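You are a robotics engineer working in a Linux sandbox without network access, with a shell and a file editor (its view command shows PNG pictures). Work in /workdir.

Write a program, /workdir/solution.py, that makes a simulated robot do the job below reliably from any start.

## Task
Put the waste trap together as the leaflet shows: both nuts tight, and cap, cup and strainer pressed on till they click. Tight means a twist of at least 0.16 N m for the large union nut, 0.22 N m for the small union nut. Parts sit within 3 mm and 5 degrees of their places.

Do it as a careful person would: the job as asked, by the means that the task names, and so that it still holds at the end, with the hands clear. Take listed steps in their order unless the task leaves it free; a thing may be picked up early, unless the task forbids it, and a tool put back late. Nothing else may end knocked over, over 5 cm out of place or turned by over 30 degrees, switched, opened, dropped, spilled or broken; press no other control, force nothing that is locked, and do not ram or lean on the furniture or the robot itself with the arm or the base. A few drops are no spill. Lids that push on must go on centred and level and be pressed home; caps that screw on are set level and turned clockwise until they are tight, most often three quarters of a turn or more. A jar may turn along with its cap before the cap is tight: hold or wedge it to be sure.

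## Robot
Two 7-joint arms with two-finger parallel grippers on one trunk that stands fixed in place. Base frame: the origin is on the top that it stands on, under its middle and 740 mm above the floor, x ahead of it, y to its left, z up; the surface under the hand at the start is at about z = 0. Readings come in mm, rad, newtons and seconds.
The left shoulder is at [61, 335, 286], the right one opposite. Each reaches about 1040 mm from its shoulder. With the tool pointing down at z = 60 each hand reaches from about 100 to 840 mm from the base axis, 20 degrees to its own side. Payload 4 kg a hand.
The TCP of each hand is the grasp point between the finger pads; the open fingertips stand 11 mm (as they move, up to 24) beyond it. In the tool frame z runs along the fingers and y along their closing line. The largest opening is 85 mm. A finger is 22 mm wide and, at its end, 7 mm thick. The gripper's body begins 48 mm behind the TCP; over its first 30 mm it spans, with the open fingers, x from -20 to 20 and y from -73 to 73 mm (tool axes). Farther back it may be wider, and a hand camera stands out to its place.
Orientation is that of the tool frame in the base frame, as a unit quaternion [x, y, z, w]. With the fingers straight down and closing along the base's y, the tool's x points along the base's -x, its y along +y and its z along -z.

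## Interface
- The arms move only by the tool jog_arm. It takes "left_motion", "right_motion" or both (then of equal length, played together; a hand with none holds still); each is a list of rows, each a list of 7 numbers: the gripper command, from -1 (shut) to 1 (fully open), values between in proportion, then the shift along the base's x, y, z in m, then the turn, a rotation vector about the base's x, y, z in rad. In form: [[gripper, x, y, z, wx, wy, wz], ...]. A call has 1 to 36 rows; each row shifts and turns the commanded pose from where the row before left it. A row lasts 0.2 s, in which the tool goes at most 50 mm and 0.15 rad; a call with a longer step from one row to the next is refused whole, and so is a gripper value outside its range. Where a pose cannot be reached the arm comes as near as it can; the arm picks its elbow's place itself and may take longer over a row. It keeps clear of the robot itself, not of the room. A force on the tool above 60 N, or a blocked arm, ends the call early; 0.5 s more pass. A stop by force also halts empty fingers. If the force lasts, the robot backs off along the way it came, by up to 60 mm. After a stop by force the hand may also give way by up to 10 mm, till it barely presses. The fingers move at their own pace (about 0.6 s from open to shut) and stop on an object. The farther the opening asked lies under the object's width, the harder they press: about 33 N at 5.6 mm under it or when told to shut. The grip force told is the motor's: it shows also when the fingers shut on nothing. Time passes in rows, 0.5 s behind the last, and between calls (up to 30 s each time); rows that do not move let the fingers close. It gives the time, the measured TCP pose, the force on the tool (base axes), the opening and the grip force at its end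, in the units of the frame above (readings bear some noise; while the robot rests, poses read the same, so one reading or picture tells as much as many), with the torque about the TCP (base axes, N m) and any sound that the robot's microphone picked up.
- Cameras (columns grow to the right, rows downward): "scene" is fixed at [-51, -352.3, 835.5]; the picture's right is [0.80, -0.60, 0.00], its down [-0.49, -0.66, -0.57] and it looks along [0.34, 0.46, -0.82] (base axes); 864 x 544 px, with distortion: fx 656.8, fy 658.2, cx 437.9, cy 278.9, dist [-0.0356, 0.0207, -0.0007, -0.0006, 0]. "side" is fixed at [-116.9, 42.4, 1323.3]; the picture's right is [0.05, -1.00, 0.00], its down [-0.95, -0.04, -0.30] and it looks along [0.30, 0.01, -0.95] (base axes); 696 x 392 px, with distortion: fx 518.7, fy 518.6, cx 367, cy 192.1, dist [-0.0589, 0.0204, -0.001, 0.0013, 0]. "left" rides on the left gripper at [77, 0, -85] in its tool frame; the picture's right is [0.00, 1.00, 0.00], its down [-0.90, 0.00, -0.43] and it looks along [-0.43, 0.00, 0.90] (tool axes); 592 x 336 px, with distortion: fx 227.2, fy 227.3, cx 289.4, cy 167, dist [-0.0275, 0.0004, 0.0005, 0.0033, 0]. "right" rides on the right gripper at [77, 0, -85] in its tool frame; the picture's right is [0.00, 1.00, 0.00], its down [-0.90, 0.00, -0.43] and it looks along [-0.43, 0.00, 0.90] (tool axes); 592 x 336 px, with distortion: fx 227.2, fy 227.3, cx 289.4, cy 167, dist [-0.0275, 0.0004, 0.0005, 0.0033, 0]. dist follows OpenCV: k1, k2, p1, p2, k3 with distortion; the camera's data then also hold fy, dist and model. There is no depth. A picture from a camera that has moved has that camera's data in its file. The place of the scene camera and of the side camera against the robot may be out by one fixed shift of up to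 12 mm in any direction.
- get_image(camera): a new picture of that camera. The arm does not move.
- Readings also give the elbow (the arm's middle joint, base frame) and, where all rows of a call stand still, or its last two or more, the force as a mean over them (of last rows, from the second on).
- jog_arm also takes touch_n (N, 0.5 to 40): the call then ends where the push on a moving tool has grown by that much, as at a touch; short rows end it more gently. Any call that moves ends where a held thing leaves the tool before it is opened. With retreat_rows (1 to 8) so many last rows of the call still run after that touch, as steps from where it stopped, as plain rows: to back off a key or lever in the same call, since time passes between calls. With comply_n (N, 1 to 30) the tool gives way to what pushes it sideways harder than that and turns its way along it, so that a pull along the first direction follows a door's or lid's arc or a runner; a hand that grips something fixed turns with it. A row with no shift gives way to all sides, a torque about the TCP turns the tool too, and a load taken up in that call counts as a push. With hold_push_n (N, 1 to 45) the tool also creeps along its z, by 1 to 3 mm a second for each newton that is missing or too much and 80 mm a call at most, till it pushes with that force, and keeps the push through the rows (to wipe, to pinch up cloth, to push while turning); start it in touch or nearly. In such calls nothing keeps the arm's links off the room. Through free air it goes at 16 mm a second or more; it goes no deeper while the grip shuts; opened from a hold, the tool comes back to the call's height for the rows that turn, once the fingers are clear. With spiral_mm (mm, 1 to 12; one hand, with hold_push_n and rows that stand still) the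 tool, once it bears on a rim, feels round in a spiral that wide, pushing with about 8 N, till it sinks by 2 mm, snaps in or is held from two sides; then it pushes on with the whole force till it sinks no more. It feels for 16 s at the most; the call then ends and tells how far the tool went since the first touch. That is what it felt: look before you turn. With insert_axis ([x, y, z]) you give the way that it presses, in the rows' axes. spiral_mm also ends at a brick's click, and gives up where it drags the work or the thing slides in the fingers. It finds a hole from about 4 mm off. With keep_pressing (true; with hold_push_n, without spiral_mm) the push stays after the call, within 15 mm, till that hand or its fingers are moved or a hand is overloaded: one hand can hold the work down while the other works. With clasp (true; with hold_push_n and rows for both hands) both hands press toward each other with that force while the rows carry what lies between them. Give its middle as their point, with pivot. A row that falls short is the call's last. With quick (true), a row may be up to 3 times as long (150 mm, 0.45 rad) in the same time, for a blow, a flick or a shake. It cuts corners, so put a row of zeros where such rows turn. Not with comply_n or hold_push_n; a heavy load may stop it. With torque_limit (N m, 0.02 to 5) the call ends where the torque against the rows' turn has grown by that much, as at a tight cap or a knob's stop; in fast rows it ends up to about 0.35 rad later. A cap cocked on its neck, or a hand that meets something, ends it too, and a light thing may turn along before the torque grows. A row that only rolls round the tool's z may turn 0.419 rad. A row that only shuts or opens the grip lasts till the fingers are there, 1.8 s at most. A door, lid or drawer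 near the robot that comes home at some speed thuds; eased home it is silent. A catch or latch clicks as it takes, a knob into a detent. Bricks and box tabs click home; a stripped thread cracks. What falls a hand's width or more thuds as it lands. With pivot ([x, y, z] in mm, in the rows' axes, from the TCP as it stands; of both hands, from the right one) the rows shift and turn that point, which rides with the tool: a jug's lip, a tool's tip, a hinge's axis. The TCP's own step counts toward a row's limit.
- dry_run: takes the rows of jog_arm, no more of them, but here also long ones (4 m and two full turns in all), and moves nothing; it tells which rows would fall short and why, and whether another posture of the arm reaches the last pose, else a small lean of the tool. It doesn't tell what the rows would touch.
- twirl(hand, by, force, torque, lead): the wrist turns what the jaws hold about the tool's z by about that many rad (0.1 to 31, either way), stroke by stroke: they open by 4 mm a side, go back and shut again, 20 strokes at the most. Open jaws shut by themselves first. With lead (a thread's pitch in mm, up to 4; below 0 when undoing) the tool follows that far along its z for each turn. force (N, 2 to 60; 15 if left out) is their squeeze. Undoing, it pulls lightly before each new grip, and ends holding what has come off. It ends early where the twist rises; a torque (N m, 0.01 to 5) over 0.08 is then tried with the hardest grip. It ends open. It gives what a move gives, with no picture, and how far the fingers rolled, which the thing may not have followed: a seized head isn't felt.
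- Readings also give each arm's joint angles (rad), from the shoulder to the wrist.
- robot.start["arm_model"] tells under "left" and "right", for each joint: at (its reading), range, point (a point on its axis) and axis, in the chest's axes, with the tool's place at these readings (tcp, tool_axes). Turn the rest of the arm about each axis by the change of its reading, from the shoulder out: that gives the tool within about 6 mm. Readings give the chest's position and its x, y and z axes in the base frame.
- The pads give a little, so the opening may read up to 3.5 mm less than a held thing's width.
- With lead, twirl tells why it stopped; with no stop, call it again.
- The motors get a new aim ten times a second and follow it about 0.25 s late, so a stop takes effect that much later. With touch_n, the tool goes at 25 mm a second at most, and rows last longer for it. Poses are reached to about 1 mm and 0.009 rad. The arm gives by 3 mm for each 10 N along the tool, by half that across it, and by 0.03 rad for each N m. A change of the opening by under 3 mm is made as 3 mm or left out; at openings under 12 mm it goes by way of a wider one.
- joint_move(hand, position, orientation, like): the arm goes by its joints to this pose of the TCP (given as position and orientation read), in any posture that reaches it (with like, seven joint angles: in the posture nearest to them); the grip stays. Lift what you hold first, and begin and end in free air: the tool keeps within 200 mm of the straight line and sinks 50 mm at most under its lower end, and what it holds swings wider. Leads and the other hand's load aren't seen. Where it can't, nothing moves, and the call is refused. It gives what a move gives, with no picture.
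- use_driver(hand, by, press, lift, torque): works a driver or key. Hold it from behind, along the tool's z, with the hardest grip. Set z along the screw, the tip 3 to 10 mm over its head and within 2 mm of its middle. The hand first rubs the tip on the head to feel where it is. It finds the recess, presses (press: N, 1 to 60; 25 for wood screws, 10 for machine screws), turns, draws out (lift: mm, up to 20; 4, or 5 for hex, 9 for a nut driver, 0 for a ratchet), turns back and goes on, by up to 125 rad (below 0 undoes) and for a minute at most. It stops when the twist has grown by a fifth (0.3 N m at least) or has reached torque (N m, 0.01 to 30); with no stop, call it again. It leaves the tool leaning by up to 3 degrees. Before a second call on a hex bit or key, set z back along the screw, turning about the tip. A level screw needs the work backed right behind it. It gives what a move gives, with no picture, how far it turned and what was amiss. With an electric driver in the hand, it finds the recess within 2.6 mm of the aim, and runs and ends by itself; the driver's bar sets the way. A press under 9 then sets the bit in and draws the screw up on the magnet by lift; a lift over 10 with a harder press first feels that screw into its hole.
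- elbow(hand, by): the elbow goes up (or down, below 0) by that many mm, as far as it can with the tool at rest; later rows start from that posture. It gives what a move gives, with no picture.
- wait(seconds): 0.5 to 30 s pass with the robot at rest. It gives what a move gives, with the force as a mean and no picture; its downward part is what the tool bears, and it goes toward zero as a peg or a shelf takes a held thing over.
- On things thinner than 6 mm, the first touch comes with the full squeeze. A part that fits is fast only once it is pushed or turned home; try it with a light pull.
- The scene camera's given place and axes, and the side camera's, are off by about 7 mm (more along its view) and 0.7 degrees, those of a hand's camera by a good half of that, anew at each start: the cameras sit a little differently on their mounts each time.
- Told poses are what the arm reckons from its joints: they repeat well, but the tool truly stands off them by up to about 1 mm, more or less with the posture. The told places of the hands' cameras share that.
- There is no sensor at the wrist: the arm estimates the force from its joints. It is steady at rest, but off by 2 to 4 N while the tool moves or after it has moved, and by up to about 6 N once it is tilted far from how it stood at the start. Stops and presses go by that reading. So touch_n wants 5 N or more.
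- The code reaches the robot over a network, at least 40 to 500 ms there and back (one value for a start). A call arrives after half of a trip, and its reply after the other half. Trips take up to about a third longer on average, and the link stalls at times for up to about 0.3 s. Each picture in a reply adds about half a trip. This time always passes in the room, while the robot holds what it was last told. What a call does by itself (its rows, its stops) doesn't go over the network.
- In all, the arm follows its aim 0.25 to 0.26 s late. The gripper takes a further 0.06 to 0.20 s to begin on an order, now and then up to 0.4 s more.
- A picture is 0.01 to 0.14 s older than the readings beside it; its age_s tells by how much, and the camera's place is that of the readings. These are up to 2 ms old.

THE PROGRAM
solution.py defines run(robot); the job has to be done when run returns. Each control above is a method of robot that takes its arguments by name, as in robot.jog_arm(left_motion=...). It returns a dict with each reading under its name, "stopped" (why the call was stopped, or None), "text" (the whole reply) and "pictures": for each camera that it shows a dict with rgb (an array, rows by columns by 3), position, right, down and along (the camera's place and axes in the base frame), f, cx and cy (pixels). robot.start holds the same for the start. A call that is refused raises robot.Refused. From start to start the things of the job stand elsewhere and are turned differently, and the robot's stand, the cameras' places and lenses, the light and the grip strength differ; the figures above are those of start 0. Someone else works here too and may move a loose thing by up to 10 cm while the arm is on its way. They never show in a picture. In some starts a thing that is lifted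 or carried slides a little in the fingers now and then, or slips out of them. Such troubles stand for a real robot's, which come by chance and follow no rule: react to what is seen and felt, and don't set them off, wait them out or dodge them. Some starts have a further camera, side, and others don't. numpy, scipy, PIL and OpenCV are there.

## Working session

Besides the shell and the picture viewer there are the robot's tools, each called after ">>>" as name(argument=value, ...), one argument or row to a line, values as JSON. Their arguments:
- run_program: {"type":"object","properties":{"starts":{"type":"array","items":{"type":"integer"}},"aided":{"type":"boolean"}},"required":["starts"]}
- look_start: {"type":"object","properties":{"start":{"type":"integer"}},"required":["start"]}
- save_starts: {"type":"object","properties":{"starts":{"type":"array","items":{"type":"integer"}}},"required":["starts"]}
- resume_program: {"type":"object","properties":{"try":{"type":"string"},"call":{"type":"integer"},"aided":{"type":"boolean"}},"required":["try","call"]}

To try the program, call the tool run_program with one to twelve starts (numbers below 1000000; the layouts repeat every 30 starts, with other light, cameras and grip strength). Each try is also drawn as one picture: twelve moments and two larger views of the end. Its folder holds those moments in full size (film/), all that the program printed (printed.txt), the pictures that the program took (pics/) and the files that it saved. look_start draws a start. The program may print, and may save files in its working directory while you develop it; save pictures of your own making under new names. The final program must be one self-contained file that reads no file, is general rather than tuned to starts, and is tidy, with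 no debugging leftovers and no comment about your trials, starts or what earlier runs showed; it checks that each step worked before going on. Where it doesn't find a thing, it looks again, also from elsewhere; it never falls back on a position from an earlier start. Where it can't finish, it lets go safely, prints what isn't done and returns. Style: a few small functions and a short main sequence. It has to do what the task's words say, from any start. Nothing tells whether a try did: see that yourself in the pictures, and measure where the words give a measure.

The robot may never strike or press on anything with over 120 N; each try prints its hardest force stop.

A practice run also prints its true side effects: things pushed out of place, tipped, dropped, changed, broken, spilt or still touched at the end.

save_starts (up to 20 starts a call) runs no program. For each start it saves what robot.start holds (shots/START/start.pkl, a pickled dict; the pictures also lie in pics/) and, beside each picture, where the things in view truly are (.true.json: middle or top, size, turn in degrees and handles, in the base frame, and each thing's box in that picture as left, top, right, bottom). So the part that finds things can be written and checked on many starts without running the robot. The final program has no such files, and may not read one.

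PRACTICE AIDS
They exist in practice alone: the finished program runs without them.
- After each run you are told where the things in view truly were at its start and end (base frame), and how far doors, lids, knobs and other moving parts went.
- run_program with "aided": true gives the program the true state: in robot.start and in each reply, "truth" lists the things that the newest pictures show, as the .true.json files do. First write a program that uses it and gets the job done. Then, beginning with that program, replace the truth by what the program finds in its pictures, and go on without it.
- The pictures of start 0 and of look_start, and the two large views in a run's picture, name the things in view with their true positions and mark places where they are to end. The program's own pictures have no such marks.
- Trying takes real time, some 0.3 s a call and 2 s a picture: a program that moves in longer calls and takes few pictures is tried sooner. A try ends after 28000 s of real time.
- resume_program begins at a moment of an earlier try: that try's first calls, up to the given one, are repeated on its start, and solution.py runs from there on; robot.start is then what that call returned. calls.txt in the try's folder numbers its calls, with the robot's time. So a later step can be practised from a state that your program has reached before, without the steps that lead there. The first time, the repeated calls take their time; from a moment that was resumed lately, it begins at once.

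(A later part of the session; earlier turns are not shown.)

>>> run_program(
  starts=[324,325,326,327,328,329],
)

```text
start 324: the program ran to its end; ended at 922 s after 336 calls; force stops 0; side effects: none; picture: runs/067_start324/film.png
truly, at the start (base frame, mm): bottle trap middle [222.0, 91.0, 61.0], turned -146.0 degrees; tail pipe middle [415.0, 209.0, 51.0], turned 59.0 degrees; hose tail middle [439.0, 158.0, 39.0], turned -119.0 degrees; large sealing ring middle [290.0, 240.0, 13.0], turned -90.0 degrees; small sealing ring middle [377.0, -176.0, 13.0], turned 160.0 degrees; sink gasket middle [255.0, 315.0, 19.0], turned -90.0 degrees; large union nut middle [215.0, 240.0, 22.0], turned -90.0 degrees; small union nut middle [436.0, -180.0, 19.0], turned -88.0 degrees; blanking cap middle [281.0, -218.0, 9.0], turned -25.0 degrees; waste cup middle [382.0, 358.0, 32.0], turned 168.0 degrees; sink strainer middle [224.0, -133.0, 27.0], turned 107.0 degrees; waste trap leaflet middle [565.0, 80.0, 133.0], turned -90.0 degrees; green work board middle [295.0, 80.0, 12.0], turned -90.0 degrees
truly, at the end (base frame, mm): bottle trap middle [218.0, 95.0, 61.0], turned -152.0 degrees; tail pipe middle [257.0, 117.0, 131.0], turned 69.0 degrees; hose tail middle [169.0, 70.0, 127.0], turned -95.0 degrees; large sealing ring middle [256.0, 117.0, 118.0], turned -88.0 degrees; small sealing ring middle [169.0, 70.0, 117.0], turned 18.0 degrees; sink gasket middle [257.0, 117.0, 203.0], turned -93.0 degrees; large union nut middle [257.0, 117.0, 113.0], turned -111.0 degrees; small union nut middle [169.0, 70.0, 112.0], turned -41.0 degrees; blanking cap middle [169.0, 70.0, 160.0], turned -24.0 degrees; waste cup middle [257.0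, 117.0, 179.0], turned 108.0 degrees; sink strainer middle [257.0, 117.0, 209.0], turned 138.0 degrees; tea towel middle [499.0, 754.0, 19.0], its own corners [[497.0, 874.0, 1.0], [452.0, 782.0, 1.0], [536.0, 627.0, 1.0], [449.0, 702.0, 21.0]], 20% lying open
The trap is assembled.

start 325: the program ran to its end; ended at 912 s after 338 calls; force stops 0; side effects: none; picture: runs/067_start325/film.png
truly, at the start (base frame, mm): bottle trap middle [312.0, -10.0, 61.0], turned -74.0 degrees; tail pipe middle [465.0, 195.0, 51.0], turned 17.0 degrees; hose tail middle [429.0, -3.0, 47.0], turned 64.0 degrees; large sealing ring middle [332.0, 143.0, 13.0], turned -90.0 degrees; small sealing ring middle [312.0, -233.0, 13.0], turned 17.0 degrees; sink gasket middle [297.0, 218.0, 19.0], turned -90.0 degrees; large union nut middle [257.0, 143.0, 22.0], turned -90.0 degrees; small union nut middle [231.0, -188.0, 22.0], turned -145.0 degrees; blanking cap middle [282.0, -313.0, 9.0], turned -169.0 degrees; waste cup middle [393.0, 298.0, 26.0], turned -116.0 degrees; sink strainer middle [398.0, -252.0, 27.0], turned -90.0 degrees; waste trap leaflet middle [611.0, -66.0, 133.0], turned -90.0 degrees; green work board middle [338.0, -17.0, 12.0], turned -90.0 degrees
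truly, at the end (base frame, mm): bottle trap middle [313.0, -10.0, 61.0], turned -73.0 degrees; tail pipe middle [299.0, 33.0, 131.0], turned 32.0 degrees; hose tail middle [328.0, -63.0, 127.0], turned 84.0 degrees; large sealing ring middle [298.0, 33.0, 117.0], turned -125.0 degrees; small sealing ring middle [328.0, -63.0, 117.0], turned 57.0 degrees; sink gasket middle [299.0, 33.0, 203.0], turned -109.0 degrees; large union nut middle [299.0, 33.0, 112.0], turned -151.0 degrees; small union nut middle [328.0, -63.0, 112.0], turned -138.0 degrees; blanking cap middle [328.0, -63.0, 160.0], turned -155.0 degrees; waste cup middle [299.0, 33.0, 179.0], turned -162.0 degrees; sink strainer middle [299.0, 33.0, 209.0], turned -45.0 degrees; tea towel middle [549.0, 654.0, 19.0], its own corners [[548.0, 774.0, 1.0], [502.0, 682.0, 1.0], [586.0, 527.0, 1.0], [499.0, 602.0, 21.0]], 20% lying open
The trap is assembled.

start 326: the program ran to its end; ended at 953 s after 350 calls; force stops 0; side effects: none; picture: runs/067_start326/film.png
truly, at the start (base frame, mm): bottle trap middle [194.0, 81.0, 61.0], turned -136.0 degrees; tail pipe middle [370.0, 268.0, 51.0], turned 8.0 degrees; hose tail middle [409.0, 11.0, 47.0], turned 71.0 degrees; large sealing ring middle [290.0, 240.0, 13.0], turned -90.0 degrees; small sealing ring middle [398.0, -220.0, 5.0], turned -81.0 degrees; sink gasket middle [255.0, 315.0, 19.0], turned -90.0 degrees; large union nut middle [215.0, 240.0, 22.0], turned -90.0 degrees; small union nut middle [233.0, -151.0, 22.0], turned 128.0 degrees; blanking cap middle [435.0, -169.0, 13.0], turned 169.0 degrees; waste cup middle [382.0, 339.0, 32.0], turned -60.0 degrees; sink strainer middle [355.0, -155.0, 27.0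], turned -90.0 degrees; waste trap leaflet middle [565.0, 80.0, 133.0], turned -90.0 degrees; green work board middle [295.0, 80.0, 12.0], turned -90.0 degrees
truly, at the end (base frame, mm): bottle trap middle [192.0, 82.0, 61.0], turned -138.0 degrees; tail pipe middle [225.0, 113.0, 131.0], turned 7.0 degrees; hose tail middle [151.0, 46.0, 127.0], turned 100.0 degrees; large sealing ring middle [225.0, 112.0, 118.0], turned -88.0 degrees; small sealing ring middle [151.0, 46.0, 117.0], turned 122.0 degrees; sink gasket middle [225.0, 113.0, 203.0], turned -101.0 degrees; large union nut middle [225.0, 113.0, 113.0], turned -89.0 degrees; small union nut middle [151.0, 46.0, 112.0], turned 117.0 degrees; blanking cap middle [151.0, 46.0, 160.0], turned -116.0 degrees; waste cup middle [225.0, 113.0, 179.0], turned -124.0 degrees; sink strainer middle [225.0, 113.0, 209.0], turned -46.0 degrees; tea towel middle [500.0, 754.0, 19.0], its own corners [[498.0, 874.0, 1.0], [452.0, 782.0, 1.0], [537.0, 627.0, 1.0], [449.0, 702.0, 21.0]], 20% lying open
sink gasket: it slipped out of the fingers
The trap is assembled.

start 327: the program ran to its end; ended at 927 s after 353 calls; force stops 0; side effects: none; picture: runs/067_start327/film.png
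truly, at the start (base frame, mm): bottle trap middle [361.0, -11.0, 61.0], turned -170.0 degrees; tail pipe middle [405.0, 242.0, 51.0], turned -15.0 degrees; hose tail middle [466.0, -133.0, 47.0], turned 112.0 degrees; large sealing ring middle [335.0, 124.0, 13.0], turned -124.0 degrees; small sealing ring middle [267.0, 95.0, 13.0], turned -101.0 degrees; sink gasket middle [295.0, 264.0, 19.0], turned -89.0 degrees; large union nut middle [251.0, 163.0, 22.0], turned -18.0 degrees; small union nut middle [299.0, -226.0, 22.0], turned 94.0 degrees; blanking cap middle [197.0, -116.0, 13.0], turned -92.0 degrees; waste cup middle [474.0, 321.0, 28.0], turned -8.0 degrees; sink strainer middle [382.0, -214.0, 27.0], turned 21.0 degrees; waste trap leaflet middle [611.0, 19.0, 133.0], turned -91.0 degrees; green work board middle [340.0, 30.0, 12.0], turned -89.0 degrees
truly, at the end (base frame, mm): bottle trap middle [361.0, -10.0, 61.0], turned -171.0 degrees; tail pipe middle [405.0, -2.0, 131.0], turned -31.0 degrees; hose tail middle [306.0, -18.0, 127.0], turned 142.0 degrees; large sealing ring middle [406.0, -2.0, 118.0], turned -144.0 degrees; small sealing ring middle [306.0, -18.0, 117.0], turned -108.0 degrees; sink gasket middle [405.0, -2.0, 203.0], turned -120.0 degrees; large union nut middle [405.0, -2.0, 113.0], turned -45.0 degrees; small union nut middle [306.0, -18.0, 112.0], turned 97.0 degrees; blanking cap middle [306.0, -18.0, 160.0], turned 36.0 degrees; waste cup middle [405.0, -2.0, 179.0], turned -68.0 degrees; sink strainer middle [405.0, -2.0, 209.0], turned 50.0 degrees; tea towel middle [549.0, 704.0, 19.0], its own corners [[548.0, 824.0, 1.0], [502.0, 732.0, 1.0], [586.0, 577.0, 1.0], [499.0, 652.0, 21.0]], 20% lying open
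The trap is assembled.

start 328: the program ran to its end; ended at 842 s after 357 calls; force stops 0; side effects: none; picture: runs/067_start328/film.png
truly, at the start (base frame, mm): bottle trap middle [382.0, 109.0, 61.0], turned 3.0 degrees; tail pipe middle [463.0, 220.0, 51.0], turned 100.0 degrees; hose tail middle [430.0, 6.0, 47.0], turned -119.0 degrees; large sealing ring middle [285.0, -30.0, 13.0], turned 28.0 degrees; small sealing ring middle [404.0, -159.0, 13.0], turned -15.0 degrees; sink gasket middle [305.0, 315.0, 19.0], turned -90.0 degrees; large union nut middle [223.0, 270.0, 22.0], turned 101.0 degrees; small union nut middle [366.0, -47.0, 22.0], turned 92.0 degrees; blanking cap middle [352.0, -217.0, 9.0], turned -19.0 degrees; waste cup middle [399.0, 390.0, 26.0], turned 163.0 degrees; sink strainer middle [484.0, -143.0, 25.0], turned -4.0 degrees; waste trap leaflet middle [615.0, 80.0, 133.0], turned -90.0 degrees; green work board middle [345.0, 80.0, 12.0], turned -90.0 degrees
truly, at the end (base frame, mm): bottle trap middle [382.0, 109.0, 61.0], turned 2.0 degrees; tail pipe middle [337.0, 106.0, 131.0], turned 100.0 degrees; hose tail middle [437.0, 110.0, 127.0], turned -105.0 degrees; large sealing ring middle [337.0, 107.0, 118.0], turned 56.0 degrees; small sealing ring middle [437.0, 110.0, 117.0], turned 0.0 degrees; sink gasket middle [337.0, 106.0, 203.0], turned -107.0 degrees; large union nut middle [337.0, 106.0, 113.0], turned 87.0 degrees; small union nut middle [437.0, 110.0, 112.0], turned 83.0 degrees; blanking cap middle [437.0, 110.0, 160.0], turned 11.0 degrees; waste cup middle [337.0, 106.0, 179.0], turned 54.0 degrees; sink strainer middle [337.0, 106.0, 209.0], turned 16.0 degrees; tea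 towel middle [549.0, 754.0, 19.0], its own corners [[547.0, 874.0, 1.0], [502.0, 782.0, 1.0], [586.0, 627.0, 1.0], [499.0, 702.0, 21.0]], 20% lying open
The trap is assembled.

start 329: the program ran to its end; ended at 894 s after 348 calls; force stops 0; side effects: none; picture: runs/067_start329/film.png
truly, at the start (base frame, mm): bottle trap middle [346.0, 30.0, 61.0], turned -90.0 degrees; tail pipe middle [507.0, -82.0, 40.0], turned -36.0 degrees; hose tail middle [456.0, 41.0, 47.0], turned 49.0 degrees; large sealing ring middle [340.0, 190.0, 13.0], turned -90.0 degrees; small sealing ring middle [250.0, -50.0, 13.0], turned -173.0 degrees; sink gasket middle [305.0, 265.0, 19.0], turned -90.0 degrees; large union nut middle [265.0, 190.0, 22.0], turned -90.0 degrees; small union nut middle [233.0, -176.0, 22.0], turned -47.0 degrees; blanking cap middle [252.0, 96.0, 17.0], turned 18.0 degrees; waste cup middle [423.0, 327.0, 28.0], turned 69.0 degrees; sink strainer middle [380.0, -234.0, 27.0], turned 118.0 degrees; green work board middle [345.0, 30.0, 12.0], turned -90.0 degrees; waste trap leaflet middle [615.0, 30.0, 133.0], turned -90.0 degrees
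truly, at the end (base frame, mm): bottle trap middle [343.0, 30.0, 61.0], turned -95.0 degrees; tail pipe middle [345.0, 76.0, 131.0], turned -33.0 degrees; hose tail middle [338.0, -24.0, 127.0], turned 44.0 degrees; large sealing ring middle [345.0, 76.0, 118.0], turned -124.0 degrees; small sealing ring middle [338.0, -25.0, 117.0], turned -179.0 degrees; sink gasket middle [345.0, 75.0, 203.0], turned -103.0 degrees; large union nut middle [345.0, 75.0, 113.0], turned -144.0 degrees; small union nut middle [337.0, -24.0, 112.0], turned -44.0 degrees; blanking cap middle [337.0, -24.0, 160.0], turned -12.0 degrees; waste cup middle [345.0, 75.0, 179.0], turned -5.0 degrees; sink strainer middle [345.0, 75.0, 209.0], turned 148.0 degrees; tea towel middle [549.0, 704.0, 19.0], its own corners [[548.0, 824.0, 1.0], [502.0, 732.0, 1.0], [586.0, 577.0, 1.0], [499.0, 652.0, 21.0]], 20% lying open
large sealing ring: the fingers did not close on it
The trap is assembled.
```

```bash
cd /workdir; cmp solution.py runs/067_start329/solution.py && echo same; grep -nE 'open\(|pickle|truth|exec\(|imread|imwrite|print\(' solution.py; grep -n '  # ' solution.py | cut -c1-175; wc -l solution.py; grep -c slipped runs/064_*/printed.txt runs/067_*/printed.txt | grep -v ':0'
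```

```text
same
1121:    def reopen(self, part):
1604:            if scene.sounds[-1:] == ['pop'] and CUP in scene.done and not all(install(scene, each) for each in scene.reopen(CUP)):
1618:            print(f'{handled.name}: {mishap}')
1633:            print(f'first look: {mishap}')
1646:        print(f'the hand is not parked: {mishap}')
1653:    print('The trap is assembled.' if finished else 'Not done: ' + ', '.join(part.name for part in PARTS if part not in scene.done))
224:LEVELS = np.array([0, 8, 16])  # the table, the board, and the trap's plate or the gasket's pedestal
227:    solid(rod(57, 90), (0, 0, 45)), solid(Box(200, 70, 40), (-25, 0, 102)), solid(Box(110, 76, 900), (-25, 0, 450)),  # the trunk
228:    solid(rod(58, 360), (60, 335, 180)), solid(rod(58, 360), (60, -335, 180))])  # the feet of the arms
230:    *ROBOT.solids, solid(Box(2000, 3000, 100), (0, 0, -50)),  # the table
231:    solid(Box(400, 3000, 2000), (870, 0, 0)), solid(Box(400, 3000, 400), (650, 0, 930))])  # the wall and what hangs on it
385:STANDING = np.eye(6)[[0, 1, 5]]  # the shifts and the turn that are open to a thing that stands level
386:FINGER_TINT = np.array([0.10, 0, -0.17])  # the tint of the fingers to a camera with no colour cast
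448:        return np.maximum(grey, ramp(dark_lines, 0.2, 0.45) * ramp(red, -0.16, -0.06) * ramp(red, 0.4, 0.3))  # blur tints thin things
764:    CEILING = 345  # the greatest height at which the TCP travels
769:        self.mount = np.zeros(6)  # how the camera sits off its told place and axes
770:        self.casts = []  # the colour cast of each of its pictures
771:        self.held, self.hold = None, None  # the held body, in the tool frame, and the grip on it
951:        self.sounds = []  # of parts that snap on or pop off
1094:        seat, least = self.seat(part), 0.48 if part is CAP else 0.35  # the bare hose looks much like the cap
1133:APPROACH = 55  # how far back along the fingers a grasp begins
1134:SLACK = 10  # how much wider than a part the fingers open to let it go
1135:REGRASP = 20  # the cost of setting a part down to take it anew
1317:    elif part is BLUE and planned.axis[2] < 1:  # lying askew, it can rock away under the fingertips
1350:    if part is RED:  # half hidden by a finger, whose edges mislead
1653 solution.py
runs/064_start318/printed.txt:1
runs/064_start320/printed.txt:2
runs/067_start326/printed.txt:1
```

View /workdir/runs/067_start326/film.png

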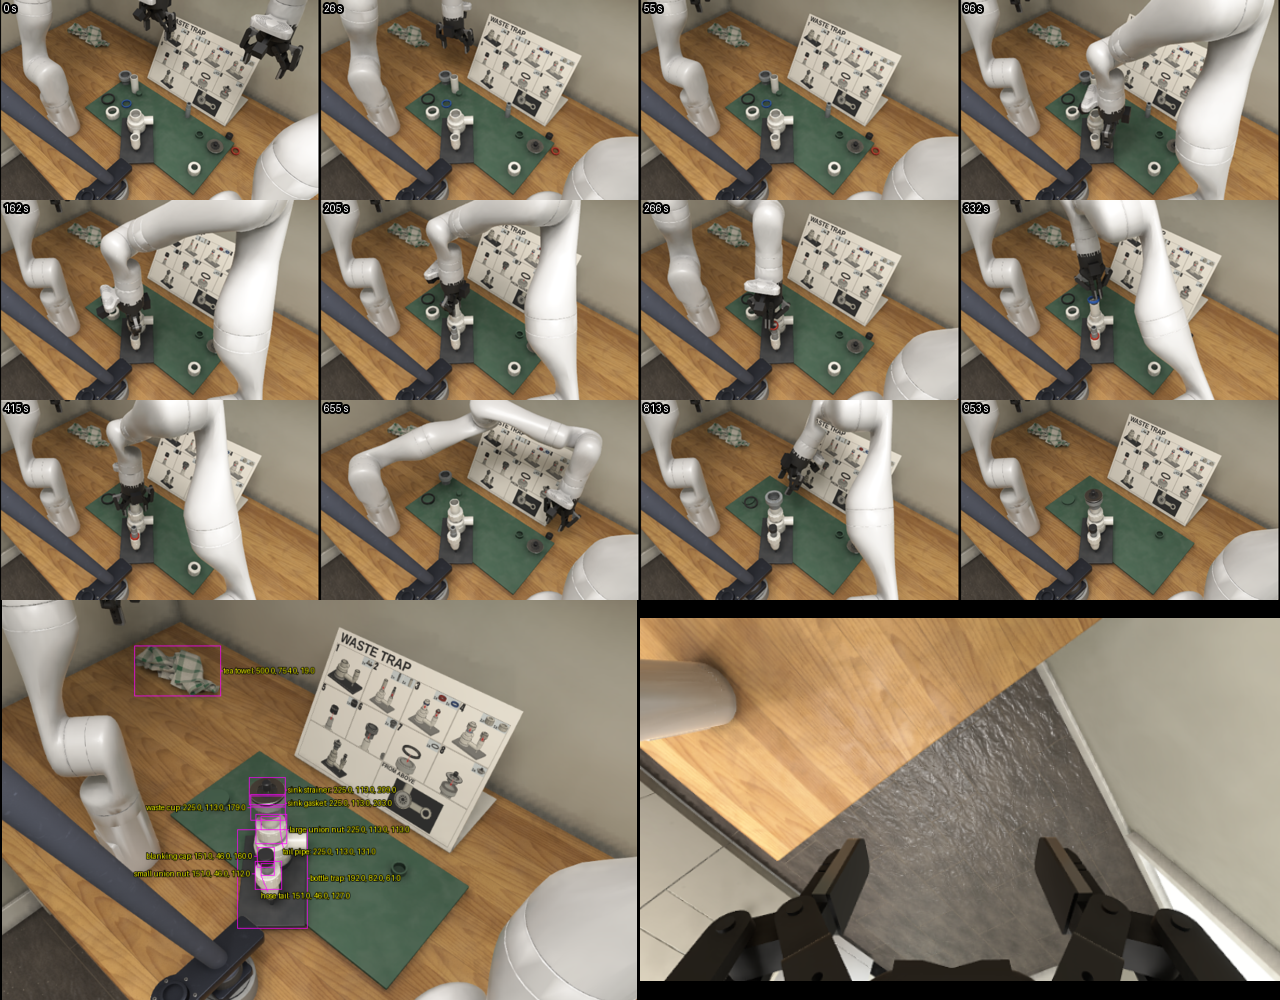

